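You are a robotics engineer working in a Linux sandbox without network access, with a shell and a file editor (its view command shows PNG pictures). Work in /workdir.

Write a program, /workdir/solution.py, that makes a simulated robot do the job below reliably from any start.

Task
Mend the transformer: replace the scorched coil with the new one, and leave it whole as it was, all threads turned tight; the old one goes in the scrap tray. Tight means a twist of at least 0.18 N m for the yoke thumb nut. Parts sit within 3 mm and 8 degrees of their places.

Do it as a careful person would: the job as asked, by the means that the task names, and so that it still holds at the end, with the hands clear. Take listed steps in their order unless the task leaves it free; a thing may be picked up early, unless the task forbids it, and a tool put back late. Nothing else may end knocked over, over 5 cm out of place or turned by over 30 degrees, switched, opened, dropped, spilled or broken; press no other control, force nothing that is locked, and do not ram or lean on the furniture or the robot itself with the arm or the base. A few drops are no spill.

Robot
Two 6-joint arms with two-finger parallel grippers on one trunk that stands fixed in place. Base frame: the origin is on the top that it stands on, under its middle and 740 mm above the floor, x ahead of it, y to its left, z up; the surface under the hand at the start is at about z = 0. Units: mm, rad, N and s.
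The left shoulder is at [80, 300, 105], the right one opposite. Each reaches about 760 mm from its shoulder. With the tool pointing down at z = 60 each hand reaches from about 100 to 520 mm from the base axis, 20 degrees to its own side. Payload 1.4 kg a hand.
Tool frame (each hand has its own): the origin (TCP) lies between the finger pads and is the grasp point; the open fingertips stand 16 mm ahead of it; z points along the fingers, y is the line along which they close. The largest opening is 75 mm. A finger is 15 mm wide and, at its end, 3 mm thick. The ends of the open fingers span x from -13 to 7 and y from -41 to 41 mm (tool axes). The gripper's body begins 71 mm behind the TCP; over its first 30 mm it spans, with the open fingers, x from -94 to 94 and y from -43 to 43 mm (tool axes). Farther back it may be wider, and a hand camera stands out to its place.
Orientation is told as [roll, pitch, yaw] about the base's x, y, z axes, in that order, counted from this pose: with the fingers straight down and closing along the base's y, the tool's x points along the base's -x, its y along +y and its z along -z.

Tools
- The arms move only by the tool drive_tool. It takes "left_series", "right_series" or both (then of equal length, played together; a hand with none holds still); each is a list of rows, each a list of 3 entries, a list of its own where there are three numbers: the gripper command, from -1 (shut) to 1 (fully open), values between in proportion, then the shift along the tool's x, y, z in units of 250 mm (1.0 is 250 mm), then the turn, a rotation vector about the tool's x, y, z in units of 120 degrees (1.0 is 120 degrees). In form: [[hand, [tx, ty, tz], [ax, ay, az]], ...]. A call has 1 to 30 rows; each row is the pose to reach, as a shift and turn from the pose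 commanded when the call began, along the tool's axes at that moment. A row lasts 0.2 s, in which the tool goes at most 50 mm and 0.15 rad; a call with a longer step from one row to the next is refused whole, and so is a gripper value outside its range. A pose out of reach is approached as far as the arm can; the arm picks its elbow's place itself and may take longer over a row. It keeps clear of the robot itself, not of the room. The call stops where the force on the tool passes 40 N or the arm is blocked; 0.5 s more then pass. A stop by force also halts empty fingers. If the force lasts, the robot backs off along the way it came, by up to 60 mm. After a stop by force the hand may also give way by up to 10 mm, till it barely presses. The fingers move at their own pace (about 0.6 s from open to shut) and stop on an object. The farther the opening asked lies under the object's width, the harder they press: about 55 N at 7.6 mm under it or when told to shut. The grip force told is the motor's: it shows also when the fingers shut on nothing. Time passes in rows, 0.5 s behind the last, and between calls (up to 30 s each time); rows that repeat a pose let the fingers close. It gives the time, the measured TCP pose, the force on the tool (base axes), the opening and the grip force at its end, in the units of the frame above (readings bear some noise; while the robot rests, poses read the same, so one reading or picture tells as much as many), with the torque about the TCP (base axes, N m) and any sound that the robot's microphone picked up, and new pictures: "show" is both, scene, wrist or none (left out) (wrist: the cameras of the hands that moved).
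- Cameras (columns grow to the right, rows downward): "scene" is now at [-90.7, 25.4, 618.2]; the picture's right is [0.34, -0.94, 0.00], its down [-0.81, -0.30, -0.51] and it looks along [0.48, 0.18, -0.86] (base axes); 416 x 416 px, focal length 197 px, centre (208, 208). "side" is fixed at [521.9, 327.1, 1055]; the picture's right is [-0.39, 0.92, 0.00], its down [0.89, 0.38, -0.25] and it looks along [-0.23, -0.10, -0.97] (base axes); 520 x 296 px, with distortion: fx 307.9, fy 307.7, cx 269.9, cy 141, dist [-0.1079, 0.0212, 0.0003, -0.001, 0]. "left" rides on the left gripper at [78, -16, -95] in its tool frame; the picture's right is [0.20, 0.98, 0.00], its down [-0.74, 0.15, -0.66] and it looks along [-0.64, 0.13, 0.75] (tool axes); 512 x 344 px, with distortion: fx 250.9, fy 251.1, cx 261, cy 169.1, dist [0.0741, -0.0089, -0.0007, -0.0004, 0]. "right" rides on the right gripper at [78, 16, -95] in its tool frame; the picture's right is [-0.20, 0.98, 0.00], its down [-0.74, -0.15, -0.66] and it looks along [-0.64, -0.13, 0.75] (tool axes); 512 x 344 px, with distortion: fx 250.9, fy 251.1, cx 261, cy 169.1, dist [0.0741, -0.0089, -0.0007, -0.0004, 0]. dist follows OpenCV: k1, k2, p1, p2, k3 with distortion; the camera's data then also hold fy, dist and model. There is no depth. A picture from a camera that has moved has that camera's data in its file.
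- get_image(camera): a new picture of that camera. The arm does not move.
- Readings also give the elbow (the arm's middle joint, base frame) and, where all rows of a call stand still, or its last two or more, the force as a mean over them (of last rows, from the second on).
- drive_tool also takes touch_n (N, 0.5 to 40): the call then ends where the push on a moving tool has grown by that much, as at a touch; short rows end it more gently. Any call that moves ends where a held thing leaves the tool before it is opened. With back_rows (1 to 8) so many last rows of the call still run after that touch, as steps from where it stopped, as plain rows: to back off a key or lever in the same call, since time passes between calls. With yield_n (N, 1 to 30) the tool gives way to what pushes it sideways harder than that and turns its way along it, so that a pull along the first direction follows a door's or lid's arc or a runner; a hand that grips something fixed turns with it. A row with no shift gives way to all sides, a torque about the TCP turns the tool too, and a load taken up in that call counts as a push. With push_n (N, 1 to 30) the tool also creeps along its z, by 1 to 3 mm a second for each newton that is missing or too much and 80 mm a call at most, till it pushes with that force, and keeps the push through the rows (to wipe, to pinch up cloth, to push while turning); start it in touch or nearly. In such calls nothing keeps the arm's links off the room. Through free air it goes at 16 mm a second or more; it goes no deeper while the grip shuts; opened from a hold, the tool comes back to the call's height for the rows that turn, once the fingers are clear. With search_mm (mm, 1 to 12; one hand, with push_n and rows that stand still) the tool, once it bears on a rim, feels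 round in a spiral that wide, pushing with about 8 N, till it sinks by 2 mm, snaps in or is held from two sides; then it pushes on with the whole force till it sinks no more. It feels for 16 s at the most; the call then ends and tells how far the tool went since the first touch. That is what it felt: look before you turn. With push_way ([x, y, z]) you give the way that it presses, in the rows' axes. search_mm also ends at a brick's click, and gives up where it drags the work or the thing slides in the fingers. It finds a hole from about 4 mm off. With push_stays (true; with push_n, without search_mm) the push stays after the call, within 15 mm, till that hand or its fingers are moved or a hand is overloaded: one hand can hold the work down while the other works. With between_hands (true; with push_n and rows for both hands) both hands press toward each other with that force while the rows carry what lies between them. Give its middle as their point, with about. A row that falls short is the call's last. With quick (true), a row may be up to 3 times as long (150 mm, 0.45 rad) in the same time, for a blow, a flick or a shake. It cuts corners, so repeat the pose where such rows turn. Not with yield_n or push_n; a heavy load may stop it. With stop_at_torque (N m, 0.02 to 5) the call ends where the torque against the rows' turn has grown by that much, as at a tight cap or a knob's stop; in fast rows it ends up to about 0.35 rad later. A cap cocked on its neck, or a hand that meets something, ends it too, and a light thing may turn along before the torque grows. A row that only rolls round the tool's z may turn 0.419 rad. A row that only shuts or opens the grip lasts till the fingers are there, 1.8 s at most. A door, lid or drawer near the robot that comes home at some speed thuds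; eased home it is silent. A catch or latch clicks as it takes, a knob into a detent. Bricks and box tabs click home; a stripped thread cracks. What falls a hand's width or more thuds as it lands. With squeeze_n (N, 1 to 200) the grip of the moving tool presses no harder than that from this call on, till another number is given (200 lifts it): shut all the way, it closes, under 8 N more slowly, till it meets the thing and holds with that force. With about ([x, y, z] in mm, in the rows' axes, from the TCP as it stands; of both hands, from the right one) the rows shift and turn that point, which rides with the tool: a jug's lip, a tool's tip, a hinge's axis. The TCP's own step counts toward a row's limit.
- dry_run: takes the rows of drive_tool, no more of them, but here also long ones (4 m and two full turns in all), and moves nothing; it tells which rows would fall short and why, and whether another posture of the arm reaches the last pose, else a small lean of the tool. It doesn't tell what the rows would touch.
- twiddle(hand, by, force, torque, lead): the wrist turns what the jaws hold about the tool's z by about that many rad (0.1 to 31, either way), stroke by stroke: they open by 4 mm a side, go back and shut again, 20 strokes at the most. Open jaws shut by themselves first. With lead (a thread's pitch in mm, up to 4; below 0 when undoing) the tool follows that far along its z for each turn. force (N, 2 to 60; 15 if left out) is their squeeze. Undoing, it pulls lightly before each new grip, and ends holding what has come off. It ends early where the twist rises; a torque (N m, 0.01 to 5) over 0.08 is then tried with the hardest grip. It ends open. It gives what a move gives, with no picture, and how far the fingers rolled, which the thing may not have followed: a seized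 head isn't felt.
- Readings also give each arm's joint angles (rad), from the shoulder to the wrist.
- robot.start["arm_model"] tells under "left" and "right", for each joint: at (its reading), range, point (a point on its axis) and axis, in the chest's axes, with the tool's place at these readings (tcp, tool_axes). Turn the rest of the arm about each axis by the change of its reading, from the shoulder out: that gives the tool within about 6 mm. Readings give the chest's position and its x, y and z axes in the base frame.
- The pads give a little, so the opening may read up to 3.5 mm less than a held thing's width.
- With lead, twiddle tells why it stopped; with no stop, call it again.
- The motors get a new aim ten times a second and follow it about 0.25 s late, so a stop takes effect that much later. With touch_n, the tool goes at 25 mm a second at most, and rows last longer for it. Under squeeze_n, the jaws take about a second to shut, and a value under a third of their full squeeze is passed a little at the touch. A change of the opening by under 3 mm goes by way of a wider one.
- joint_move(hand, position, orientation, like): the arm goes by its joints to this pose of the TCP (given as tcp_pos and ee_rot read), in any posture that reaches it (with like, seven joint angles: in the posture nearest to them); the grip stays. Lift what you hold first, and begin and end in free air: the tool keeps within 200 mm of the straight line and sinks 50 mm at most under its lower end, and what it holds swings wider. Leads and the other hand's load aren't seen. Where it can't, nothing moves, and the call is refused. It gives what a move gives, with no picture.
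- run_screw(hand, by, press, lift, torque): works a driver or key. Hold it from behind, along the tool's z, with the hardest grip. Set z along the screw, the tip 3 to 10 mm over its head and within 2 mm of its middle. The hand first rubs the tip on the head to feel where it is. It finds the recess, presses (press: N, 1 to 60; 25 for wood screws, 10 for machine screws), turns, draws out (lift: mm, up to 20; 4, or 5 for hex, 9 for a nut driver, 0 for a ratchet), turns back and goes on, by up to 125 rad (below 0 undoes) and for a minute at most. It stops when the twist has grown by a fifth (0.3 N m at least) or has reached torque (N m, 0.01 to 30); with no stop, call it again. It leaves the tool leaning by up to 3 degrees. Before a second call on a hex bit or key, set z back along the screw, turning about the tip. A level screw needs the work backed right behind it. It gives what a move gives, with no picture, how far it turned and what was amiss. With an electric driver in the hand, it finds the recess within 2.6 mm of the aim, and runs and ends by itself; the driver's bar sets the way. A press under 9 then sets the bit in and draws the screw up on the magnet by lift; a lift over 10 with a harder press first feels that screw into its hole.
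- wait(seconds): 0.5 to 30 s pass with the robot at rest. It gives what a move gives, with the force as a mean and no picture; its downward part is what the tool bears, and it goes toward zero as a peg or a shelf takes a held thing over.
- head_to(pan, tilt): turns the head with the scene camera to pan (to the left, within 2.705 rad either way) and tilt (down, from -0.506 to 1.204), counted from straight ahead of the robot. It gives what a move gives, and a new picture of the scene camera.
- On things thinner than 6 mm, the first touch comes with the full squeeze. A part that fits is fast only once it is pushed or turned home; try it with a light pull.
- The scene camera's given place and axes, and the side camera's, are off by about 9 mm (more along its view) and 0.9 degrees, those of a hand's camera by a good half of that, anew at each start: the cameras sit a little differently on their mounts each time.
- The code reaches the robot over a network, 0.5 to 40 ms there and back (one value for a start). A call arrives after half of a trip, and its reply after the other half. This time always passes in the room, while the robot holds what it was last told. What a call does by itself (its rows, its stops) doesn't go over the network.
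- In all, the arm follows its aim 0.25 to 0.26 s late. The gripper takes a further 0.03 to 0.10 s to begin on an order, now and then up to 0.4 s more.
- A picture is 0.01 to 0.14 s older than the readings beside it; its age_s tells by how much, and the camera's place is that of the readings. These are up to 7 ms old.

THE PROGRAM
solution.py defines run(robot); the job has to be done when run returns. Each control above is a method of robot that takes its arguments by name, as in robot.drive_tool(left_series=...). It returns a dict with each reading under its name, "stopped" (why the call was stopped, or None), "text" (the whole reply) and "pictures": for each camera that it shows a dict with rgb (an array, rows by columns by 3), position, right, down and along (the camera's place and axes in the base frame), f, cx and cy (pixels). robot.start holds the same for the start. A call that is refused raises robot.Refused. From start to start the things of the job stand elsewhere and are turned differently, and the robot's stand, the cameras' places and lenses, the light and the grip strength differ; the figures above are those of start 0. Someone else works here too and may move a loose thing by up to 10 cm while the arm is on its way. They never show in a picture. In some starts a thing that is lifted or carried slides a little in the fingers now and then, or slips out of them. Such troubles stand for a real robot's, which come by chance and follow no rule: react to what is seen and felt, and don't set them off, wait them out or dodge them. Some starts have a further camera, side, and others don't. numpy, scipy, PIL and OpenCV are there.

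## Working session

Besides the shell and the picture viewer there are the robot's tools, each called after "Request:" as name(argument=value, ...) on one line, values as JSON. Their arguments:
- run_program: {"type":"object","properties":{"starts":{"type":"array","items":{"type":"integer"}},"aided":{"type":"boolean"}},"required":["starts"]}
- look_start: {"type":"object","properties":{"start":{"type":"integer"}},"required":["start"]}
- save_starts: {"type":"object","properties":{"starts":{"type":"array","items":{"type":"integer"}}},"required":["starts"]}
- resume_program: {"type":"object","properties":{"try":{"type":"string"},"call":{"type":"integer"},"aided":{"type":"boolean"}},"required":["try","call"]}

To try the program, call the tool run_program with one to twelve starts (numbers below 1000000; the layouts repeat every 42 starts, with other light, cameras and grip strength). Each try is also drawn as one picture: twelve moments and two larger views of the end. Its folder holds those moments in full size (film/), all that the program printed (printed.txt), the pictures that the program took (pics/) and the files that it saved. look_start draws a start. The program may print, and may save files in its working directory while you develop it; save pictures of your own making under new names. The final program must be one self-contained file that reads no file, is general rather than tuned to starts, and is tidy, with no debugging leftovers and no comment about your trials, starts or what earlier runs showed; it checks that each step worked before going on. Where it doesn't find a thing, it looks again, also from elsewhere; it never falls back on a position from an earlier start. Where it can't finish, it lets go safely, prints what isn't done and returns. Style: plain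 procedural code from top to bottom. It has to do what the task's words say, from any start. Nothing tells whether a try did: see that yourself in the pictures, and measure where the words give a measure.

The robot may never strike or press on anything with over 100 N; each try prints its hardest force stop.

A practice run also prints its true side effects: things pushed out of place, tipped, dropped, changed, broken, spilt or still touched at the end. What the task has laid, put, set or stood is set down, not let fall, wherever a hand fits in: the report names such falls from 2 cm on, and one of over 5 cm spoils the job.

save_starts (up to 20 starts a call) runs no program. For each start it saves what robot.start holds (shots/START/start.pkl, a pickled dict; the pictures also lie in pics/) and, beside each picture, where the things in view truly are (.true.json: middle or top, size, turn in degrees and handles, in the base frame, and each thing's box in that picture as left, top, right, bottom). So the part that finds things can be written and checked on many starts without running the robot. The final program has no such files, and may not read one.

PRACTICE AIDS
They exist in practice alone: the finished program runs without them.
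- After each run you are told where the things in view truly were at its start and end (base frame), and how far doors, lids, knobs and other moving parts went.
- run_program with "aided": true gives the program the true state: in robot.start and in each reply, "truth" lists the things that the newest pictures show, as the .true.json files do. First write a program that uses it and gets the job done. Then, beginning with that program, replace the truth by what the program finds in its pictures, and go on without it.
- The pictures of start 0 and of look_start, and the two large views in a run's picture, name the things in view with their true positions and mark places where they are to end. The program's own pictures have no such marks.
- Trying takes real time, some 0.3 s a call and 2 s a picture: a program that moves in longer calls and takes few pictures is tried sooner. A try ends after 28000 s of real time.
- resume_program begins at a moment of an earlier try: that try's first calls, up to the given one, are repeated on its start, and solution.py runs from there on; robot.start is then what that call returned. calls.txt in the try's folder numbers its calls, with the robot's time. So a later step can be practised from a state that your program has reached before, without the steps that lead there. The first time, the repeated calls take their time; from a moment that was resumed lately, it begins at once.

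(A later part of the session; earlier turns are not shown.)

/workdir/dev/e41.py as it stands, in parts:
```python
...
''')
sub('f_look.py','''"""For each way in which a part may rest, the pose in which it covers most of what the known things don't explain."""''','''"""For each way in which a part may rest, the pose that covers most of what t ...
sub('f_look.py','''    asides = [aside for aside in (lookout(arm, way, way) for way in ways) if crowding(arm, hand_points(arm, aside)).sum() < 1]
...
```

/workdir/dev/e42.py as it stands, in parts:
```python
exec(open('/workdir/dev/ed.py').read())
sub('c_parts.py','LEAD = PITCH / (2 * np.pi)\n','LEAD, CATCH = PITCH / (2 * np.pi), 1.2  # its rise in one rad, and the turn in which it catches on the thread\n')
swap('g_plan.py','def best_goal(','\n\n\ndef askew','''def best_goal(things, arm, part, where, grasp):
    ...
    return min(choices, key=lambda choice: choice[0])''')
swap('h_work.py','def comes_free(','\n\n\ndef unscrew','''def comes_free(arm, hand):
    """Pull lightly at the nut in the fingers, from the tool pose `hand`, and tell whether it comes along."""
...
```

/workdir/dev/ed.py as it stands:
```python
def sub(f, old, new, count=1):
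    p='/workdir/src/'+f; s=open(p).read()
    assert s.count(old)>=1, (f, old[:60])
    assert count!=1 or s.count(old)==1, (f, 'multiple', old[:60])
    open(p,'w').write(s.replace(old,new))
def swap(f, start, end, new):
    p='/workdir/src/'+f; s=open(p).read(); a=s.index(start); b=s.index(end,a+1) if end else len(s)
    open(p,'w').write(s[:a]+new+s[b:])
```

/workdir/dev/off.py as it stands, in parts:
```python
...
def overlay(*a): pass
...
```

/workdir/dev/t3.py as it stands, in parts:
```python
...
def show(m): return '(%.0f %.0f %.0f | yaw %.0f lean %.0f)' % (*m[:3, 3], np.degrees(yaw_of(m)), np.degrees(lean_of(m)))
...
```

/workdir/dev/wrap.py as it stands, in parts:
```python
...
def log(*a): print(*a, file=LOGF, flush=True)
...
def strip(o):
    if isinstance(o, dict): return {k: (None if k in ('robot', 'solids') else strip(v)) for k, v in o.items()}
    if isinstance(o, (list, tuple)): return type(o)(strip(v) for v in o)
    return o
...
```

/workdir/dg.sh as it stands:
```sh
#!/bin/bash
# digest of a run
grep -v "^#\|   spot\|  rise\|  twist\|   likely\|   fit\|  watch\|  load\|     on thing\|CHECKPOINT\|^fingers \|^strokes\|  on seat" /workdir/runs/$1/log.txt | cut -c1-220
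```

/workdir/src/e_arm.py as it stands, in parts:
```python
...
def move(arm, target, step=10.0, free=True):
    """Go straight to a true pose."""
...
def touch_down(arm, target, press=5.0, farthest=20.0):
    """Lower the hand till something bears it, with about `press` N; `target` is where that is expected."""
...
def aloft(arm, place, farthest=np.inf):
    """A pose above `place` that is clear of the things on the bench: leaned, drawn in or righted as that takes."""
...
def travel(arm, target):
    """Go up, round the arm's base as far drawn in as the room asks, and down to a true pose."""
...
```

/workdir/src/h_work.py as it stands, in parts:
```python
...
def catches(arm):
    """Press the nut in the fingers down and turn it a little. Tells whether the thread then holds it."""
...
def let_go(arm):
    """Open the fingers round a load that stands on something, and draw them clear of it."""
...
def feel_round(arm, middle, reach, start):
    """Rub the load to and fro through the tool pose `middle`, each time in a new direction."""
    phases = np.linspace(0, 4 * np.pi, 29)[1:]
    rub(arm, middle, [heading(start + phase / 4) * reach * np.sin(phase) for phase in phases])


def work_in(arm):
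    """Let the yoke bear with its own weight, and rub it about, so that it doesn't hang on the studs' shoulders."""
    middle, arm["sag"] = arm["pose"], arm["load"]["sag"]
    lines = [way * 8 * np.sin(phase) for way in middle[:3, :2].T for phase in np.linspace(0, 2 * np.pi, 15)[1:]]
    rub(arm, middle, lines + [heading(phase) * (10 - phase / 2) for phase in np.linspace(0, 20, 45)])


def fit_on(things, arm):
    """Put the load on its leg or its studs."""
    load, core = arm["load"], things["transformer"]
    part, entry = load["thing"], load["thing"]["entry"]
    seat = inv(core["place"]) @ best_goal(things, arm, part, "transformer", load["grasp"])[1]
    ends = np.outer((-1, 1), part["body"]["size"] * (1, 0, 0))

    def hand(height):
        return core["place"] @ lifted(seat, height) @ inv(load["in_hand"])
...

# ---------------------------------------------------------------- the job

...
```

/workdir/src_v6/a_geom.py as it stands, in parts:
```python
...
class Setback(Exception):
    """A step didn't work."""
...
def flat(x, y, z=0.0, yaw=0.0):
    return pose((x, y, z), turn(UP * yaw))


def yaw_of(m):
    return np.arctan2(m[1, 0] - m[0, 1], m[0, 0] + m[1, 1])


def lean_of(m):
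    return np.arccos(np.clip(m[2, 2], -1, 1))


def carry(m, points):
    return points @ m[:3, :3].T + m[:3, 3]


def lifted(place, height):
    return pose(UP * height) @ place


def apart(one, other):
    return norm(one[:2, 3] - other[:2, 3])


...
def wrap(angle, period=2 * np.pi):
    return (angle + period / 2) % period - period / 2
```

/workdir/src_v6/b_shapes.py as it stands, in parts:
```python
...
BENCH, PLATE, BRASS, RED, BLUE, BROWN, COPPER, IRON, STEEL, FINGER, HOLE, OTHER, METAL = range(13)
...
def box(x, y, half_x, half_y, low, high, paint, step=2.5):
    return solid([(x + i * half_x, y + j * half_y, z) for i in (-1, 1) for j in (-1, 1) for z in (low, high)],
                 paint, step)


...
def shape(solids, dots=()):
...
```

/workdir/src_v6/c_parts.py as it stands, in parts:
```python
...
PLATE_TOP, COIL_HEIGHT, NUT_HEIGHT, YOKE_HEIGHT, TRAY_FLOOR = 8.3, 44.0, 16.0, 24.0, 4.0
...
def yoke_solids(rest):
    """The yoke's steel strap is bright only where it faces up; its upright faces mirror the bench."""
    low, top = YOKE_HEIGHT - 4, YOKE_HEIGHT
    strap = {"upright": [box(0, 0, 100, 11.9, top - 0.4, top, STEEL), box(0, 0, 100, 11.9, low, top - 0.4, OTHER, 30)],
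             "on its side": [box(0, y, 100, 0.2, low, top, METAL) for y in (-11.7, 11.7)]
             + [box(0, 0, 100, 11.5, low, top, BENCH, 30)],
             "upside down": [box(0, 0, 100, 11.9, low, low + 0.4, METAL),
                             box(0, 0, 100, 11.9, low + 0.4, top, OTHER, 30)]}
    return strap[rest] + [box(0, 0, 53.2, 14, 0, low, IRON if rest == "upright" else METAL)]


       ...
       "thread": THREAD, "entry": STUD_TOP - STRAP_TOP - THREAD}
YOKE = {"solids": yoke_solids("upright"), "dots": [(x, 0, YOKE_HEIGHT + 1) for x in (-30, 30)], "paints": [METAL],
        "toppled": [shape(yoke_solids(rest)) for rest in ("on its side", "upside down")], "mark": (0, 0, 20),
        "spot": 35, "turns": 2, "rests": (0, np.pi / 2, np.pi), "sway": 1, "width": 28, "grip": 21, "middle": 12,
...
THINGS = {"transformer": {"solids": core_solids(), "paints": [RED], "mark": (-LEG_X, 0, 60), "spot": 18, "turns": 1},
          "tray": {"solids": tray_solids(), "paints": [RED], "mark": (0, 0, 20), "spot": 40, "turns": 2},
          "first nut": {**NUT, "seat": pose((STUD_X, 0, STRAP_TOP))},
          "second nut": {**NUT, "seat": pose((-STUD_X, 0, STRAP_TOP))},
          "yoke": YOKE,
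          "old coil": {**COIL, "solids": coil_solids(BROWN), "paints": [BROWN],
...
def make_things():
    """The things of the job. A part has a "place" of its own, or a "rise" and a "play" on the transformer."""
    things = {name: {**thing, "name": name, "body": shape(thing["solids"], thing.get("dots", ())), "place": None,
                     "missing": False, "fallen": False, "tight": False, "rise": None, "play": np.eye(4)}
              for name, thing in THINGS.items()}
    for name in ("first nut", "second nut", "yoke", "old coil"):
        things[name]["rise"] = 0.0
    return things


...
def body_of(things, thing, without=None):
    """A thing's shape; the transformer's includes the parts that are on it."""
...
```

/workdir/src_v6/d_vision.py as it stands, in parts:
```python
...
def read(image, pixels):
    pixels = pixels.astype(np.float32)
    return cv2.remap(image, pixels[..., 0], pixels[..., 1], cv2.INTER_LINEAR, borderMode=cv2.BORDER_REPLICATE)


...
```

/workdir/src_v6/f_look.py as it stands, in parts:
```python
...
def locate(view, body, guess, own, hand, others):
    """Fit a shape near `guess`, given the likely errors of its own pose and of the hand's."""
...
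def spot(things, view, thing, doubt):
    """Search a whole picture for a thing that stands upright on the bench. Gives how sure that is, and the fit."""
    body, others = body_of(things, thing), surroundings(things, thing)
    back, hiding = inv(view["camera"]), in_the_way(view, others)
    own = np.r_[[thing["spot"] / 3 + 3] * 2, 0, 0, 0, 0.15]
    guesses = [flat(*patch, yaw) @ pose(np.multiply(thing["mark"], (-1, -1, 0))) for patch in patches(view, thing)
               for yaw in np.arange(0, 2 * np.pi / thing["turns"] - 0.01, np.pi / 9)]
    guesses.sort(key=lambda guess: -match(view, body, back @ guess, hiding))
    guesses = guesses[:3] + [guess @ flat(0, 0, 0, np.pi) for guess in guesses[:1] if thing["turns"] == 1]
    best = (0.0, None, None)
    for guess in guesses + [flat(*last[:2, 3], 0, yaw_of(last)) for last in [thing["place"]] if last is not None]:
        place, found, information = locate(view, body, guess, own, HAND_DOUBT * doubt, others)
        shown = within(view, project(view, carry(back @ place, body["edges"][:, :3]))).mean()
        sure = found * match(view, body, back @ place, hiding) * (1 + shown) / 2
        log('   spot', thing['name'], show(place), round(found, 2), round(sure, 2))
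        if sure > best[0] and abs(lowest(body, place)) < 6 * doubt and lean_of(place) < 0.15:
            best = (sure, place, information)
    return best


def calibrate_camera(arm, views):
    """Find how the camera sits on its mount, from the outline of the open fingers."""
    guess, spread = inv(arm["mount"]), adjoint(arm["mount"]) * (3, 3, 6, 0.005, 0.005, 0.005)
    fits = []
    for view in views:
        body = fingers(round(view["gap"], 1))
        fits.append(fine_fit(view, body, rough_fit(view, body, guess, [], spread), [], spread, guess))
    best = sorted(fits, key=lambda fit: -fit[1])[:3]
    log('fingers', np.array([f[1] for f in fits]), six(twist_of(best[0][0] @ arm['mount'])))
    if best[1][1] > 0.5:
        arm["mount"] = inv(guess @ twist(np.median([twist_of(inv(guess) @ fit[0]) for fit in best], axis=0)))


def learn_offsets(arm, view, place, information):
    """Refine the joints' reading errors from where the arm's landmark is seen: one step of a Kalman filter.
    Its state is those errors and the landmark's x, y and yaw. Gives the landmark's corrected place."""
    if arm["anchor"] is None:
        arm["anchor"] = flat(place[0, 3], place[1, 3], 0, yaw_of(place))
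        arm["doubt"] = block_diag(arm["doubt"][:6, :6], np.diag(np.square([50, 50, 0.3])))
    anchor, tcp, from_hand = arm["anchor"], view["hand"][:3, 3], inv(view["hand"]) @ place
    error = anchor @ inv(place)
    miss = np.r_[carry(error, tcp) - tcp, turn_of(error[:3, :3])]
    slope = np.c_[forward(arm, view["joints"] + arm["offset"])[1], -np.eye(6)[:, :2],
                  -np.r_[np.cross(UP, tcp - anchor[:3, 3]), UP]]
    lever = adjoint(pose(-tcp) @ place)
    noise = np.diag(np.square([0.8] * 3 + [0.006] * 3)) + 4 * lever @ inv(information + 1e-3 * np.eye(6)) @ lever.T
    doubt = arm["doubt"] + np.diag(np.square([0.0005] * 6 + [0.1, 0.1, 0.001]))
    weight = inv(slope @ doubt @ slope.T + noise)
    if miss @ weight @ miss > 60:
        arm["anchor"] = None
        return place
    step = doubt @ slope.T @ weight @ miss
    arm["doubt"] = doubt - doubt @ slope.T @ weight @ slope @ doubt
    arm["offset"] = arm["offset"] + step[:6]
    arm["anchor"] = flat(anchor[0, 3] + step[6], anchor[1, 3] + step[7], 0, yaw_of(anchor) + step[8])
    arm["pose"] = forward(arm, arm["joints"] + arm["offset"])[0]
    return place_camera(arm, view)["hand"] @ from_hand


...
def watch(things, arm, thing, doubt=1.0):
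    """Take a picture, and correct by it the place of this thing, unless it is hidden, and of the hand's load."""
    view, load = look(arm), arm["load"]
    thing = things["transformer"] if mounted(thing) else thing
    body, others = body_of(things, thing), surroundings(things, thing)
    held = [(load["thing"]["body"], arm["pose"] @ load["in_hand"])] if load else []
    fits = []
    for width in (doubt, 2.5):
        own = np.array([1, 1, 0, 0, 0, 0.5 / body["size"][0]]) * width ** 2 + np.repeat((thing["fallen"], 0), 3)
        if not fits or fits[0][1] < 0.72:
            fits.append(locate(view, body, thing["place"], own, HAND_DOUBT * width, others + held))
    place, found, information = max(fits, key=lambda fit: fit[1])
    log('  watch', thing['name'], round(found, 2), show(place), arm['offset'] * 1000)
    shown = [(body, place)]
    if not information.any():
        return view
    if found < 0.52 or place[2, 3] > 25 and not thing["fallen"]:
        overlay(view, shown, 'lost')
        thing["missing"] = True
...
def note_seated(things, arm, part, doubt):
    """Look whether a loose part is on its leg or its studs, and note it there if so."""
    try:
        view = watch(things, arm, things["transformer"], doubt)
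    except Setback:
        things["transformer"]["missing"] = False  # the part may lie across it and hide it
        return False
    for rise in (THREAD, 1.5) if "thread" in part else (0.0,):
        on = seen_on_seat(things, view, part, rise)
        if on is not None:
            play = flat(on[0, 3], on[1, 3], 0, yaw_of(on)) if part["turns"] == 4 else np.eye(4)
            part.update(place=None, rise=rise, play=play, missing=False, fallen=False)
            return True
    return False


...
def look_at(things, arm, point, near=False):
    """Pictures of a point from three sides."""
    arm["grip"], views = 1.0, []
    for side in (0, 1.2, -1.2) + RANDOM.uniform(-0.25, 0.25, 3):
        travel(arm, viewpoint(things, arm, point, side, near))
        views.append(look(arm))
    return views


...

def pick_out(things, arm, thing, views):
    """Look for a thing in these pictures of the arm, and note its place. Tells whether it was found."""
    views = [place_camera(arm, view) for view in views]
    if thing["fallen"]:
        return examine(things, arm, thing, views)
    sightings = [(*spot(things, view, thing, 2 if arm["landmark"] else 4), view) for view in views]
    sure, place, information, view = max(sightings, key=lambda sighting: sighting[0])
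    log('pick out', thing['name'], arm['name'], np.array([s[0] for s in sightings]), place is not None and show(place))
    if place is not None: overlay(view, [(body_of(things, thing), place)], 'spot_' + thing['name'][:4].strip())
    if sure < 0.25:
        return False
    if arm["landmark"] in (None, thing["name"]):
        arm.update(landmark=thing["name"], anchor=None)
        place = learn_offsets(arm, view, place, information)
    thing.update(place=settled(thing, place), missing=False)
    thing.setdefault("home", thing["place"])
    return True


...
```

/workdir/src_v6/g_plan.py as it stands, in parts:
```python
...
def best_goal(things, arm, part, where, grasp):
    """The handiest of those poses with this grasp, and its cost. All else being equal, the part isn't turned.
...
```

```bash
cd /workdir && grep -h "pick out" runs/04[234]*/log.txt | cut -c1-160 | head -90; grep -n "spot tray" runs/044_start234/log.txt | head -40
```

```text
pick out transformer left [0.01 0.02 0.28 0.64 0.84] (211.6 7.0 -5.8 | yaw -90.9 lean 5.0)
pick out transformer left [0.7] (226.8 15.6 2.9 | yaw -91.7 lean 0.6)
pick out tray left [0.13 0.89 0.85 0.   0.03 0.1  0.   0.  ] (429.9 411.9 0.4 | yaw 60.2 lean 0.3)
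pick out new coil left [0.04 0.73 0.87 0.81 0.1  0.75 0.67 0.  ] (375.1 189.7 -1.1 | yaw 16.0 lean 0.5)
pick out transformer left [0.   0.69 0.58 0.09 0.04] (307.2 186.7 1.7 | yaw 146.8 lean 1.8)
pick out transformer left [0.58] (314.3 199.4 -0.3 | yaw 146.5 lean 1.4)
pick out tray left [0.79 0.82 0.89 0.43 0.   0.34 0.87 0.07] (477.3 324.2 -1.1 | yaw 43.1 lean 0.3)
pick out new coil left [0.   0.   0.01 0.05 0.7  0.   0.   0.04] (269.3 -188.6 -0.5 | yaw 51.9 lean 0.1)
pick out new coil right [0.   0.55 0.71 0.67 0.5 ] (263.4 -178.5 4.9 | yaw 47.7 lean 1.6)
pick out transformer left [0.07 0.51 0.62 0.59 0.1 ] (376.5 131.6 7.4 | yaw -90.9 lean 2.0)
pick out transformer left [0.67] (365.7 126.8 -0.9 | yaw -90.8 lean 0.7)
pick out tray left [0.74 0.85 0.78 0.03 0.   0.02 0.82 0.14] (409.3 378.3 -1.4 | yaw 69.9 lean 0.4)
pick out new coil left [0.   0.06 0.78 0.76 0.79 0.09 0.05 0.77] (219.2 105.2 2.8 | yaw 58.8 lean 0.1)
pick out transformer left [0.   0.64 0.77 0.76 0.68] (269.4 155.3 1.7 | yaw -44.1 lean 0.7)
pick out transformer left [0.69] (267.6 158.6 0.8 | yaw -44.1 lean 0.2)
pick out tray left [0.89 0.37 0.72 0.   0.   0.19 0.   0.11] (311.2 469.3 2.1 | yaw 60.1 lean 0.5)
pick out new coil left [0.   0.   0.   0.76 0.16 0.19 0.04 0.09] (338.1 -184.3 -2.9 | yaw 13.4 lean 0.3)
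pick out new coil right [0.   0.77 0.75 0.8  0.  ] (331.1 -174.0 -2.3 | yaw 14.6 lean 0.9)
pick out transformer left [0.19 0.67 0.61 0.66 0.03] (340.6 184.0 2.9 | yaw -79.4 lean 0.4)
pick out transformer left [0.65] (340.2 185.6 -0.8 | yaw -79.3 lean 0.7)
pick out tray left [0.   0.   0.79 0.63 0.   0.86 0.   0.78] (589.4 221.9 0.6 | yaw 37.9 lean 0.5)
pick out new coil left [0.   0.05 0.76 0.84 0.76 0.07 0.04 0.1 ] (245.3 65.6 2.1 | yaw -21.6 lean 0.3)
pick out transformer left [0.   0.65 0.62 0.69 0.08] (329.5 175.4 -3.6 | yaw -148.5 lean 2.0)
pick out transformer left [0.66] (336.7 178.4 -0.9 | yaw -148.8 lean 0.5)
pick out tray left [0.87 0.86 0.   0.   0.   0.86 0.87 0.09] (535.8 384.6 0.5 | yaw 73.8 lean 0.3)
pick out new coil left [0.   0.06 0.09 0.06 0.67 0.08 0.   0.03] (232.3 -150.4 1.7 | yaw 94.7 lean 0.7)
pick out new coil right [0.   0.   0.73 0.74 0.61] (229.2 -164.2 0.3 | yaw 93.3 lean 2.1)
pick out transformer left [0.06 0.   0.55 0.59 0.51] (232.2 135.2 1.9 | yaw -125.6 lean 1.2)
pick out transformer left [0.71] (226.7 132.4 0.4 | yaw -125.6 lean 0.1)
pick out tray left [0.   0.   0.8  0.73 0.   0.87 0.84 0.05] (460.2 211.3 0.2 | yaw 41.1 lean 0.1)
pick out new coil left [0.   0.   0.   0.04 0.58 0.08 0.67 0.7 ] (203.2 -62.6 -3.0 | yaw 40.0 lean 0.4)
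pick out transformer left [0.62 0.56 0.61 0.06 0.02] (283.6 328.5 -11.9 | yaw -35.6 lean 5.5)
pick out transformer left [0.72] (314.8 338.8 3.3 | yaw -35.8 lean 0.6)
pick out tray left [0.86 0.09 0.   0.   0.   0.   0.82 0.  ] (409.8 588.9 -2.1 | yaw 92.3 lean 0.3)
pick out new coil left [0.07 0.62 0.08 0.73 0.68 0.06 0.06 0.71] (384.2 77.1 -3.7 | yaw 8.6 lean 0.5)
pick out transformer left [0.   0.48 0.65 0.7  0.08] (330.2 199.2 -10.5 | yaw -166.2 lean 3.9)
pick out transformer left [0.65] (343.5 211.9 1.3 | yaw -166.7 lean 0.3)
pick out tray left [0.73 0.86 0.   0.   0.   0.82 0.92 0.  ] (487.5 399.4 0.3 | yaw 47.6 lean 0.1)
pick out new coil left [0.   0.07 0.08 0.84 0.77 0.   0.   0.03] (160.2 24.6 1.9 | yaw 48.2 lean 0.4)
pick out transformer left [0.02 0.79 0.7  0.74 0.09] (285.9 195.7 -13.1 | yaw 164.3 lean 4.4)
pick out transformer left [0.66] (310.6 186.2 3.9 | yaw 164.1 lean 0.5)
pick out tray left [0.79 0.84 0.   0.   0.   0.84 0.92 0.07] (541.3 350.4 -0.9 | yaw 32.8 lean 0.2)
pick out new coil left [0.   0.12 0.68 0.75 0.77 0.05 0.   0.78] (201.0 67.4 1.6 | yaw 40.1 lean 0.2)
pick out transformer left [0.76 0.67 0.67 0.21 0.  ] (255.6 320.6 3.6 | yaw -108.7 lean 4.2)
pick out transformer left [0.75] (240.5 333.7 0.3 | yaw -108.5 lean 0.2)
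pick out tray left [0.83 0.   0.   0.   0.   0.79 0.84 0.65] (373.3 595.6 -2.8 | yaw 103.7 lean 0.2)
pick out new coil left [0.08 0.75 0.79 0.74 0.76 0.71 0.02 0.63] (279.0 135.6 -0.5 | yaw 48.2 lean 0.3)
pick out transformer left [0.   0.05 0.61 0.63 0.09] (250.7 175.2 -10.3 | yaw -90.6 lean 4.2)
pick out transformer left [0.7] (272.2 167.7 2.6 | yaw -91.2 lean 0.5)
pick out tray left [0.8  0.87 0.88 0.   0.13 0.59 0.05 0.  ] (388.2 360.8 -0.5 | yaw 40.7 lean 0.4)
pick out new coil left [0.   0.   0.09 0.   0.   0.1  0.07 0.04] (257.3 141.1 0.2 | yaw 42.5 lean 1.1)
pick out new coil right [0.   0.   0.   0.   0.53] (-5.2 -73.8 12.9 | yaw 74.4 lean 4.5)
pick out transformer left [0.   0.7  0.7  0.77 0.07] (345.9 156.2 13.3 | yaw -166.1 lean 4.2)
pick out transformer left [0.65] (327.5 168.1 -0.9 | yaw -166.1 lean 0.3)
pick out tray left [0.89 0.88 0.   0.   0.   0.77 0.86 0.09] (421.7 381.9 5.5 | yaw -32.3 lean 1.1)
pick out new coil left [0.02 0.08 0.   0.78 0.79 0.   0.   0.68] (124.9 27.2 2.6 | yaw 88.8 lean 0.1)
pick out tray left [0.71 0.71 0.65] (450.0 376.0 1.1 | yaw 54.9 lean 1.3)
pick out transformer left [0.   0.66 0.63 0.61 0.07] (303.3 177.6 -5.6 | yaw -147.8 lean 3.2)
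pick out transformer left [0.64] (311.0 180.9 2.1 | yaw -148.3 lean 0.3)
pick out tray left [0.   0.   0.68 0.6  0.   0.   0.   0.78] (565.5 263.6 0.7 | yaw 36.6 lean 0.5)
pick out new coil left [0.   0.08 0.09 0.78 0.76 0.08 0.   0.  ] (230.6 -39.0 0.2 | yaw 110.6 lean 0.9)
pick out transformer left [0.03 0.49 0.61 0.61 0.  ] (254.8 164.9 6.4 | yaw -116.1 lean 1.5)
pick out transformer left [0.72] (247.2 168.5 -2.1 | yaw -116.0 lean 0.4)
pick out tray left [0.78 0.89 0.82 0.   0.   0.84 0.89 0.  ] (445.6 370.1 -2.2 | yaw 56.1 lean 0.4)
pick out new coil left [0.   0.   0.05 0.74 0.78 0.09 0.1  0.07] (114.8 -65.8 1.1 | yaw 19.2 lean 0.7)
pick out new coil right [0.   0.   0.02 0.64 0.74] (109.3 -37.4 10.4 | yaw 18.4 lean 3.0)
pick out transformer left [0.05 0.8  0.64 0.66 0.09] (304.9 202.9 -8.2 | yaw -169.8 lean 3.6)
pick out transformer left [0.65] (322.9 203.1 2.6 | yaw -170.2 lean 0.2)
pick out tray left [0.84 0.81 0.   0.   0.   0.   0.   0.07] (576.1 363.5 -3.7 | yaw 41.5 lean 0.5)
pick out new coil left [0.   0.07 0.06 0.83 0.76 0.   0.   0.71] (168.3 62.4 0.2 | yaw 30.3 lean 0.3)
pick out transformer left [0.02 0.13 0.51 0.6  0.62] (238.2 114.5 4.0 | yaw -151.0 lean 1.9)
pick out transformer left [0.67] (234.7 133.4 -2.0 | yaw -150.9 lean 0.6)
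pick out tray left [0.77 0.84 0.89 0.78 0.   0.8  0.1  0.  ] (454.2 286.5 -3.3 | yaw 21.6 lean 0.5)
pick out new coil left [0.   0.   0.06 0.07 0.75 0.69 0.61 0.  ] (227.3 -68.9 -0.1 | yaw 32.9 lean 0.4)
pick out transformer left [0.01 0.09 0.5  0.57 0.55] (211.4 145.2 1.3 | yaw -133.0 lean 0.7)
pick out transformer left [0.74] (209.4 141.1 0.1 | yaw -133.2 lean 0.4)
pick out tray left [0.83 0.87 0.46 0.   0.07 0.41 0.   0.11] (459.4 342.7 -5.5 | yaw 68.0 lean 1.0)
pick out new coil left [0.   0.   0.42 0.43 0.5  0.09 0.61 0.67] (259.1 1.2 -3.0 | yaw 69.7 lean 0.6)
53:   spot tray (452.6 374.3 -1.7 | yaw 50.2 lean 0.4) 0.22 0.19
54:   spot tray (421.7 381.9 5.5 | yaw -32.3 lean 1.1) 0.95 0.89
55:   spot tray (452.2 370.3 -2.9 | yaw 109.3 lean 0.5) 0.34 0.28
56:   spot tray (448.4 383.2 0.4 | yaw 56.3 lean 0.1) 0.99 0.88
57:   spot tray (448.3 383.1 0.5 | yaw 56.3 lean 0.1) 0.99 0.88
58:   spot tray (448.3 383.3 0.5 | yaw 56.2 lean 0.1) 0.99 0.88
59:   spot tray (448.8 383.5 0.4 | yaw 55.5 lean 0.3) 0.99 0.0
60:   spot tray (449.0 383.6 0.2 | yaw 55.7 lean 0.2) 0.99 0.0
61:   spot tray (447.5 412.7 -14.8 | yaw 29.0 lean 2.0) 0.35 0.0
62:   spot tray (435.6 383.4 8.7 | yaw 56.8 lean 1.2) 0.98 0.0
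63:   spot tray (419.9 379.1 5.2 | yaw 147.3 lean 1.0) 0.98 0.0
64:   spot tray (421.4 356.3 -7.6 | yaw -9.7 lean 1.3) 0.14 0.0
65:   spot tray (514.5 -105.4 -38.4 | yaw 48.5 lean 3.5) 0.47 0.07
66:   spot tray (529.8 -94.5 -38.6 | yaw 56.7 lean 3.7) 0.43 0.06
67:   spot tray (569.1 -48.3 -31.7 | yaw 139.6 lean 3.1) 0.39 0.0
68:   spot tray (443.4 379.6 0.5 | yaw 56.1 lean 0.2) 0.9 0.77
69:   spot tray (443.4 379.6 0.4 | yaw 56.0 lean 0.3) 0.9 0.77
70:   spot tray (395.5 368.6 31.5 | yaw 148.7 lean 4.1) 0.74 0.52
71:   spot tray (443.6 378.7 1.1 | yaw 56.2 lean 0.5) 0.96 0.85
72:   spot tray (444.3 379.4 0.5 | yaw 56.4 lean 0.4) 0.97 0.86
73:   spot tray (443.5 378.8 1.1 | yaw 56.2 lean 0.5) 0.97 0.86
74:   spot tray (476.2 -89.5 -6.7 | yaw 138.5 lean 0.9) 0.47 0.09
75:   spot tray (470.7 -85.8 -17.2 | yaw 49.2 lean 2.2) 0.43 0.08
76:   spot tray (471.7 -83.7 -15.9 | yaw 48.7 lean 2.0) 0.45 0.09
270:   spot tray (448.3 377.8 1.4 | yaw 54.3 lean 0.7) 0.85 0.69
271:   spot tray (472.6 384.3 -4.1 | yaw 144.3 lean 0.7) 0.47 0.32
272:   spot tray (448.3 377.6 1.4 | yaw 54.4 lean 0.6) 0.87 0.71
273:   spot tray (426.4 374.8 3.6 | yaw -35.1 lean 0.4) 0.55 0.38
274:   spot tray (450.0 376.0 1.1 | yaw 54.9 lean 1.3) 0.86 0.7
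275:   spot tray (450.0 376.0 1.1 | yaw 54.9 lean 1.3) 0.87 0.71
276:   spot tray (453.4 356.4 0.7 | yaw 145.1 lean 0.4) 0.68 0.46
277:   spot tray (453.5 356.5 0.5 | yaw -34.9 lean 0.7) 0.68 0.46
278:   spot tray (469.5 385.9 0.3 | yaw 145.0 lean 0.4) 0.45 0.33
279:   spot tray (469.5 387.1 -1.9 | yaw 142.6 lean 0.4) 0.29 0.21
280:   spot tray (447.9 382.2 1.3 | yaw 55.2 lean 1.0) 0.8 0.65
281:   spot tray (426.4 377.7 0.9 | yaw -34.7 lean 0.2) 0.38 0.24
```

```bash
cd /workdir && cp -r src src_v7 && cat > /tmp/e1.py <<'EOF'
exec(open('/workdir/dev/ed.py').read())
# 1
sub('f_look.py', '''    arm["grip"], views = 1.0, []
    for side in (0, 1.2, -1.2)''', '''    arm["grip"], views = arm["grip"] if arm["load"] else 1.0, []
    for side in (0, 1.2, -1.2)''')
# 2
sub('f_look.py', '''def pick_out(things, arm, thing, views):''', '''def support(thing, sighting, sightings):
    """How sure a sighting of a thing is, together with those that agree with it."""
    place = sighting[1]
    return sighting[0] ** 3 + sum(sure ** 3 for sure, other, *_ in sightings if apart(place, other) < 25
                                  and abs(wrap(yaw_of(place) - yaw_of(other), 2 * np.pi / thing["turns"])) < 0.3)


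def pick_out(things, arm, thing, views):''')
sub('f_look.py', '''    sure, place, information, view = max(sightings, key=lambda sighting: sighting[0])
    log('pick out', thing['name'], arm['name'], np.array([s[0] for s in sightings]), place is not None and show(place))
    if place is not None: overlay(view, [(body_of(things, thing), place)], 'spot_' + thing['name'][:4].strip())
    if sure < 0.25:
        return False
''', '''    log('pick out', thing['name'], arm['name'], np.array([s[0] for s in sightings]))
    sightings = [sighting for sighting in sightings if sighting[0] > 0.25]
    if not sightings:
        return False
    _, place, information, view = max(sightings, key=lambda sighting: support(thing, sighting, sightings))
    log('   at', show(place))
    overlay(view, [(body_of(things, thing), place)], 'spot_' + thing['name'][:4].strip())
''')
# 3
sub('c_parts.py', '''    strap = {"upright": [box(0, 0, 100, 11.9, top - 0.4, top, STEEL), box(0, 0, 100, 11.9, low, top - 0.4, OTHER, 30)],
''', '''    face = box(0, 0, 100, 11.9, top - 0.4, top, STEEL)
    strap = {"mounted": [face, box(0, 0, 100, 11.9, low, top - 0.4, BENCH, 30)],
             "upright": [face, box(0, 0, 100, 11.9, low, top - 0.4, OTHER, 30)],
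''')
sub('c_parts.py', '''IRON if rest == "upright" else METAL)]''', '''IRON if rest in ("mounted", "upright") else METAL)]''')
sub('c_parts.py', '''YOKE = {"solids": yoke_solids("upright"), "dots": [(x, 0, YOKE_HEIGHT + 1) for x in (-30, 30)], "paints": [METAL],
''', '''YOKE = {"solids": yoke_solids("mounted"), "paints": [METAL],
        "body": shape(yoke_solids("upright"), dots=[(x, 0, YOKE_HEIGHT + 1) for x in (-30, 30)]),
''')
sub('c_parts.py', '''    things = {name: {**thing, "name": name, "body": shape(thing["solids"], thing.get("dots", ())), "place": None,
                     "missing": False, "fallen": False, "tight": False, "rise": None, "play": np.eye(4)}
              for name, thing in THINGS.items()}''', '''    things = {name: {"body": shape(thing["solids"]), **thing, "name": name, "place": None, "missing": False,
                     "fallen": False, "tight": False, "rise": None, "play": np.eye(4)}
              for name, thing in THINGS.items()}''')
# 4
sub('f_look.py', '''    fits = []
    for width in (doubt, 2.5):''', '''    guess, fits = level(thing["place"]) if thing["name"] == "transformer" else thing["place"], []
    for width in (doubt, 2.5):''')
sub('f_look.py', '''fits.append(locate(view, body, thing["place"], own,''', '''fits.append(locate(view, body, guess, own,''')
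sub('a_geom.py', '''def lean_of(m):''', '''def level(m):
    return flat(m[0, 3], m[1, 3], 0, yaw_of(m))


def lean_of(m):''')
sub('f_look.py', '''[flat(*last[:2, 3], 0, yaw_of(last)) for last in [thing["place"]] if last is not None]''', '''[level(last) for last in [thing["place"]] if last is not None]''')
sub('f_look.py', '''flat(place[0, 3], place[1, 3], 0, yaw_of(place))''', '''level(place)''')
sub('f_look.py', '''flat(on[0, 3], on[1, 3], 0, yaw_of(on))''', '''level(on)''')
# 5
swap('h_work.py', 'def fit_on(things, arm):', '# ---------------------------------------------------------------- the job', '''def try_seat(things, arm, attempt):
    """Lower the load onto its leg or its studs. Tells whether it sits there; if not, it is lifted off again."""
    load, core = arm["load"], things["transformer"]
    part, entry = load["thing"], load["thing"]["entry"]
    seat = inv(core["place"]) @ best_goal(things, arm, part, "transformer", load["grasp"])[1]
    ends = np.outer((-1, 1), part["body"]["size"] * (1, 0, 0))

    def hand(height):
        return core["place"] @ lifted(seat, height) @ inv(load["in_hand"])

    def seen():
        """How far the load is beside its seat, and how far its higher end is above it."""
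        watch(things, arm, core)
        on = inv(core["place"] @ seat) @ arm["pose"] @ load["in_hand"]
        return norm(on[:2, 3]), carry(on, ends)[:, 2].max()

    travel(arm, aloft(arm, hand(0)))
    watch(things, arm, core, 2.5)
    for height in (entry + 13, entry + 7):
        move(arm, hand(height))
        watch(things, arm, core)
    middle = hand(0)
    move(arm, hand(entry - 6), 2.5, free=False)
    middle[2, 3], (beside, above) = arm["pose"][2, 3], seen()
    for k, start in enumerate((0, 0.4, 0.2, 0.6)):
        if above < entry - 2.5 and k >= attempt:
            break
        log('FEEL', k)
        feel_round(arm, lifted(middle, -3 - k), 3.5 + k, start + attempt)
        beside, above = seen()
    if above < entry - 2.5 and beside < 3.5:
        touch_down(arm, hand(0))
        if seen()[1] < 3 + 0.03 * ends[1, 0] and ("thread" not in part or catches(arm)):
            return True
    log('ATTEMPT FAILED', part['name'], attempt)
    move(arm, lifted(arm["pose"], hand(entry + 13)[2, 3] - arm["pose"][2, 3]), 5, free=False)
    arm["tried"].append(core["place"] @ seat @ load["grasp"])
    return False


def fit_on(things, arm):
    """Put the load on the transformer, with the hand turned another way after a miss."""
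    load, part = arm["load"], arm["load"]["thing"]
    if not any(try_seat(things, arm, attempt) for attempt in range(3)):
        load["where"] = "bench"
        raise Setback(f"the {part['name']} doesn't go on")
    if part["name"] == "yoke":
        work_in(arm)
    let_go(arm)
    if not note_seated(things, arm, part, 1):
        raise Setback(f"the {part['name']} hasn't stayed on its seat")


''')
EOF
python3 /tmp/e1.py && ./mk.sh dev/x10.py && grep -n '"level"\|level\b' src/*.py | head -20
```

```text
src/a_geom.py:56:def level(m):
src/c_parts.py:179:    """A seen pose, levelled unless the thing lies askew; then the one that looks the same and has its x most level."""
src/e_arm.py:269:    arm["crowding"] = np.array([0.7 * cv2.GaussianBlur(level, (0, 0), 1.5) + 0.3 * cv2.GaussianBlur(level, (0, 0), 4.5)
src/e_arm.py:270:                                for level in np.float32(~free)])
src/f_look.py:62:    for guess in guesses + [level(last) for last in [thing["place"]] if last is not None]:
src/f_look.py:89:        arm["anchor"] = level(place)
src/f_look.py:128:    guess, fits = level(thing["place"]) if thing["name"] == "transformer" else thing["place"], []
src/f_look.py:176:            play = level(on) if part["turns"] == 4 else np.eye(4)
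```

```bash
cd /workdir && cat > /tmp/e2.py <<'EOF'
exec(open('/workdir/dev/ed.py').read())
sub('e_arm.py', '''cv2.GaussianBlur(level, (0, 0), 1.5) + 0.3 * cv2.GaussianBlur(level, (0, 0), 4.5)
                                for level in''', '''cv2.GaussianBlur(layer, (0, 0), 1.5) + 0.3 * cv2.GaussianBlur(layer, (0, 0), 4.5)
                                for layer in''')
EOF
python3 /tmp/e2.py && python3 dev/clean.py && python3 dev/names.py | grep -v "unused local"; ./mk.sh dev/x10.py
```

```text
1950 lines; []
unused top ['run']
```

Request:
run_program(starts=[234,245,246,247,249,250], aided=true)

```text
start 234: the program ran to its end; ended at 794 s after 380 calls; force stops 0; side effects: none; picture: runs/045_start234/film.png
truly, at the start (base frame, mm): transformer core middle [340.0, 172.0, 57.0], turned -169.0 degrees; red transformer coil middle [379.0, 180.0, 55.0], turned -169.0 degrees; new coil middle [139.0, 31.0, 22.0], turned 178.0 degrees; core yoke middle [340.0, 172.0, 91.0], turned -169.0 degrees; yoke thumb nut middle [427.0, 190.0, 111.0], turned -169.0 degrees; yoke thumb nut middle [254.0, 154.0, 111.0], turned -169.0 degrees; scorched coil middle [302.0, 164.0, 55.0], turned -169.0 degrees; scrap tray top [463.0, 378.0, 4.0], turned -125.0 degrees; scrap tray middle [463.0, 378.0, 20.0], turned -125.0 degrees; marker pen middle [191.0, -417.0, 9.0], turned -155.0 degrees; leaflet middle [491.0, -104.0, 133.0], turned -133.0 degrees
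truly, at the end (base frame, mm): transformer core middle [340.0, 172.0, 57.0], turned -168.0 degrees; red transformer coil middle [379.0, 180.0, 55.0], turned -168.0 degrees; new coil middle [303.0, 165.0, 55.0], turned -79.0 degrees; core yoke middle [341.0, 172.0, 91.0], turned -169.0 degrees; yoke thumb nut middle [427.0, 190.0, 111.0], turned -52.0 degrees; yoke thumb nut middle [254.0, 154.0, 111.0], turned -157.0 degrees; scorched coil middle [456.0, 375.0, 26.0], turned -95.0 degrees; scrap tray top [463.0, 378.0, 4.0], turned -125.0 degrees; marker pen middle [191.0, -417.0, 9.0], turned -155.0 degrees; leaflet middle [491.0, -104.0, 133.0], turned -133.0 degrees; scrap tray middle [463.0, 378.0, 20.0], turned -125.0 degrees
The transformer is mended.

start 245: the program ran to its end; ended at 781 s after 370 calls; force stops 0; side effects: none; picture: runs/045_start245/film.png
truly, at the start (base frame, mm): transformer core middle [276.0, 183.0, 57.0], turned -109.0 degrees; red transformer coil middle [288.0, 220.0, 55.0], turned -109.0 degrees; new coil middle [274.0, -41.0, 22.0], turned -144.0 degrees; core yoke middle [276.0, 183.0, 91.0], turned -109.0 degrees; yoke thumb nut middle [304.0, 266.0, 111.0], turned -109.0 degrees; yoke thumb nut middle [247.0, 100.0, 111.0], turned -109.0 degrees; scorched coil middle [263.0, 146.0, 55.0], turned -109.0 degrees; scrap tray top [583.0, 295.0, 4.0], turned -169.0 degrees; scrap tray middle [583.0, 295.0, 20.0], turned -169.0 degrees; marker pen middle [191.0, -417.0, 9.0], turned -155.0 degrees; leaflet middle [510.0, -83.0, 133.0], turned -132.0 degrees
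truly, at the end (base frame, mm): transformer core middle [276.0, 183.0, 57.0], turned -109.0 degrees; red transformer coil middle [288.0, 220.0, 55.0], turned -109.0 degrees; new coil middle [263.0, 146.0, 55.0], turned 71.0 degrees; core yoke middle [276.0, 183.0, 91.0], turned -109.0 degrees; yoke thumb nut middle [304.0, 266.0, 111.0], turned -39.0 degrees; yoke thumb nut middle [247.0, 100.0, 111.0], turned -119.0 degrees; scorched coil middle [565.0, 299.0, 26.0], turned -109.0 degrees; scrap tray top [583.0, 295.0, 4.0], turned -169.0 degrees; marker pen middle [191.0, -417.0, 9.0], turned -155.0 degrees; leaflet middle [510.0, -83.0, 133.0], turned -132.0 degrees; scrap tray middle [583.0, 295.0, 20.0], turned -169.0 degrees
The transformer is mended.

start 246: the program ran to its end; ended at 890 s after 435 calls; force stops 0; side effects: none; picture: runs/045_start246/film.png
truly, at the start (base frame, mm): transformer core middle [280.0, 154.0, 57.0], turned -140.0 degrees; red transformer coil middle [310.0, 179.0, 55.0], turned -140.0 degrees; new coil middle [300.0, -146.0, 22.0], turned 57.0 degrees; core yoke middle [280.0, 154.0, 91.0], turned -140.0 degrees; yoke thumb nut middle [347.0, 211.0, 111.0], turned -140.0 degrees; yoke thumb nut middle [212.0, 98.0, 111.0], turned -140.0 degrees; scorched coil middle [250.0, 129.0, 55.0], turned -140.0 degrees; scrap tray top [485.0, 372.0, 4.0], turned -132.0 degrees; scrap tray middle [485.0, 372.0, 20.0], turned -132.0 degrees; leaflet middle [542.0, 43.0, 133.0], turned -143.0 degrees; marker pen middle [191.0, -417.0, 9.0], turned -155.0 degrees
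truly, at the end (base frame, mm): transformer core middle [280.0, 154.0, 57.0], turned -140.0 degrees; red transformer coil middle [310.0, 179.0, 55.0], turned -140.0 degrees; new coil middle [249.0, 129.0, 55.0], turned -50.0 degrees; core yoke middle [280.0, 155.0, 91.0], turned -140.0 degrees; yoke thumb nut middle [347.0, 211.0, 111.0], turned -17.0 degrees; yoke thumb nut middle [212.0, 98.0, 111.0], turned -166.0 degrees; scorched coil middle [474.0, 369.0, 26.0], turned 48.0 degrees; scrap tray top [485.0, 372.0, 4.0], turned -132.0 degrees; marker pen middle [191.0, -417.0, 9.0], turned -155.0 degrees; scrap tray middle [485.0, 372.0, 20.0], turned -132.0 degrees; leaflet middle [542.0, 43.0, 133.0], turned -143.0 degrees
The transformer is mended.

start 247: the program ran to its end; ended at 921 s after 419 calls; force stops 0; side effects: none; picture: runs/045_start247/film.png
truly, at the start (base frame, mm): transformer core middle [272.0, 243.0, 57.0], turned -97.0 degrees; red transformer coil middle [276.0, 282.0, 55.0], turned -97.0 degrees; new coil middle [369.0, 105.0, 22.0], turned 75.0 degrees; core yoke middle [272.0, 243.0, 91.0], turned -97.0 degrees; yoke thumb nut middle [282.0, 331.0, 111.0], turned -97.0 degrees; yoke thumb nut middle [261.0, 156.0, 111.0], turned -97.0 degrees; scorched coil middle [267.0, 205.0, 55.0], turned -97.0 degrees; scrap tray top [531.0, 371.0, 4.0], turned -109.0 degrees; scrap tray middle [531.0, 371.0, 20.0], turned -109.0 degrees; leaflet middle [450.0, -72.0, 133.0], turned -136.0 degrees; marker pen middle [156.0, -382.0, 9.0], turned -155.0 degrees
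truly, at the end (base frame, mm): transformer core middle [272.0, 243.0, 57.0], turned -97.0 degrees; red transformer coil middle [276.0, 282.0, 55.0], turned -97.0 degrees; new coil middle [267.0, 205.0, 55.0], turned 83.0 degrees; core yoke middle [271.0, 243.0, 91.0], turned -97.0 degrees; yoke thumb nut middle [282.0, 331.0, 111.0], turned -50.0 degrees; yoke thumb nut middle [261.0, 156.0, 111.0], turned -91.0 degrees; scorched coil middle [520.0, 370.0, 26.0], turned 132.0 degrees; scrap tray top [531.0, 371.0, 4.0], turned -109.0 degrees; leaflet middle [450.0, -72.0, 133.0], turned -136.0 degrees; marker pen middle [156.0, -382.0, 9.0], turned -155.0 degrees; scrap tray middle [531.0, 371.0, 20.0], turned -109.0 degrees
Setback: the yoke slipped out of the fingers.
The transformer is mended.

start 249: the program ran to its end; ended at 840 s after 397 calls; force stops 0; side effects: none; picture: runs/045_start249/film.png
truly, at the start (base frame, mm): transformer core middle [296.0, 202.0, 57.0], turned -161.0 degrees; red transformer coil middle [332.0, 214.0, 55.0], turned -161.0 degrees; new coil middle [400.0, 71.0, 22.0], turned 130.0 degrees; core yoke middle [296.0, 202.0, 91.0], turned -161.0 degrees; yoke thumb nut middle [379.0, 231.0, 111.0], turned -161.0 degrees; yoke thumb nut middle [212.0, 173.0, 111.0], turned -161.0 degrees; scorched coil middle [259.0, 189.0, 55.0], turned -161.0 degrees; scrap tray top [465.0, 362.0, 4.0], turned -134.0 degrees; scrap tray middle [465.0, 362.0, 20.0], turned -134.0 degrees; marker pen middle [191.0, -417.0, 9.0], turned -155.0 degrees; leaflet middle [490.0, -98.0, 133.0], turned -136.0 degrees
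truly, at the end (base frame, mm): transformer core middle [296.0, 202.0, 57.0], turned -161.0 degrees; red transformer coil middle [332.0, 215.0, 55.0], turned -161.0 degrees; new coil middle [259.0, 189.0, 55.0], turned -71.0 degrees; core yoke middle [296.0, 202.0, 91.0], turned -161.0 degrees; yoke thumb nut middle [379.0, 231.0, 111.0], turned -65.0 degrees; yoke thumb nut middle [212.0, 173.0, 111.0], turned 177.0 degrees; scorched coil middle [456.0, 362.0, 26.0], turned 106.0 degrees; scrap tray top [465.0, 362.0, 4.0], turned -134.0 degrees; marker pen middle [191.0, -417.0, 9.0], turned -155.0 degrees; leaflet middle [490.0, -98.0, 133.0], turned -136.0 degrees; scrap tray middle [465.0, 362.0, 20.0], turned -134.0 degrees
Setback: the new coil isn't where it was.
The transformer is mended.

start 250: the program ran to its end; ended at 790 s after 383 calls; force stops 0; side effects: none; picture: runs/045_start250/film.png
truly, at the start (base frame, mm): transformer core middle [333.0, 235.0, 57.0], turned -99.0 degrees; red transformer coil middle [340.0, 273.0, 55.0], turned -99.0 degrees; new coil middle [236.0, 67.0, 22.0], turned -76.0 degrees; core yoke middle [333.0, 235.0, 91.0], turned -99.0 degrees; yoke thumb nut middle [348.0, 322.0, 111.0], turned -99.0 degrees; yoke thumb nut middle [319.0, 148.0, 111.0], turned -99.0 degrees; scorched coil middle [327.0, 196.0, 55.0], turned -99.0 degrees; scrap tray top [369.0, 487.0, 4.0], turned -79.0 degrees; marker pen middle [580.0, -310.0, 9.0], turned -110.0 degrees; scrap tray middle [369.0, 487.0, 20.0], turned -79.0 degrees; leaflet middle [575.0, 23.0, 133.0], turned -92.0 degrees
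truly, at the end (base frame, mm): transformer core middle [334.0, 235.0, 57.0], turned -99.0 degrees; red transformer coil middle [340.0, 273.0, 55.0], turned -99.0 degrees; new coil middle [328.0, 196.0, 55.0], turned 80.0 degrees; core yoke middle [333.0, 235.0, 91.0], turned -100.0 degrees; yoke thumb nut middle [348.0, 322.0, 111.0], turned -44.0 degrees; yoke thumb nut middle [319.0, 148.0, 112.0], turned -31.0 degrees; scorched coil middle [360.0, 486.0, 26.0], turned 101.0 degrees; scrap tray top [369.0, 487.0, 4.0], turned -79.0 degrees; marker pen middle [580.0, -310.0, 9.0], turned -110.0 degrees; scrap tray middle [369.0, 487.0, 20.0], turned -79.0 degrees; leaflet middle [575.0, 23.0, 133.0], turned -92.0 degrees
The transformer is mended.
```

```bash
cd /workdir; for s in 234 245 246 247 249 250; do echo == $s; ./dg.sh 045_start$s | grep -i "TIGHT\|FEEL\|ATTEMPT\|SETBACK\|GAVE" | tr '\n' ';'; echo; done
```

```text
== 234
FEEL 0;STEP tighten ('second nut',);TIGHT 0.505;STEP tighten ('first nut',);TIGHT 0.575;
== 245
FEEL 0;STEP tighten ('second nut',);TIGHT 0.52;STEP tighten ('first nut',);TIGHT 0.53;
== 246
FEEL 0;STEP tighten ('second nut',);TIGHT 0.52;STEP tighten ('first nut',);TIGHT (not firm) 0.365;TIGHT 0.52;
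== 247
SETBACK the yoke slipped out of the fingers;FEEL 0;STEP tighten ('second nut',);TIGHT 0.51;STEP tighten ('first nut',);TIGHT 0.52;
== 249
SETBACK the new coil isn't where it was;STEP tighten ('second nut',);TIGHT 0.53;STEP tighten ('first nut',);TIGHT 0.505;
== 250
FEEL 0;FEEL 0;TIGHT 0.525;STEP tighten ('second nut',);TIGHT 0.535;STEP tighten ('first nut',);TIGHT 0.535;
```

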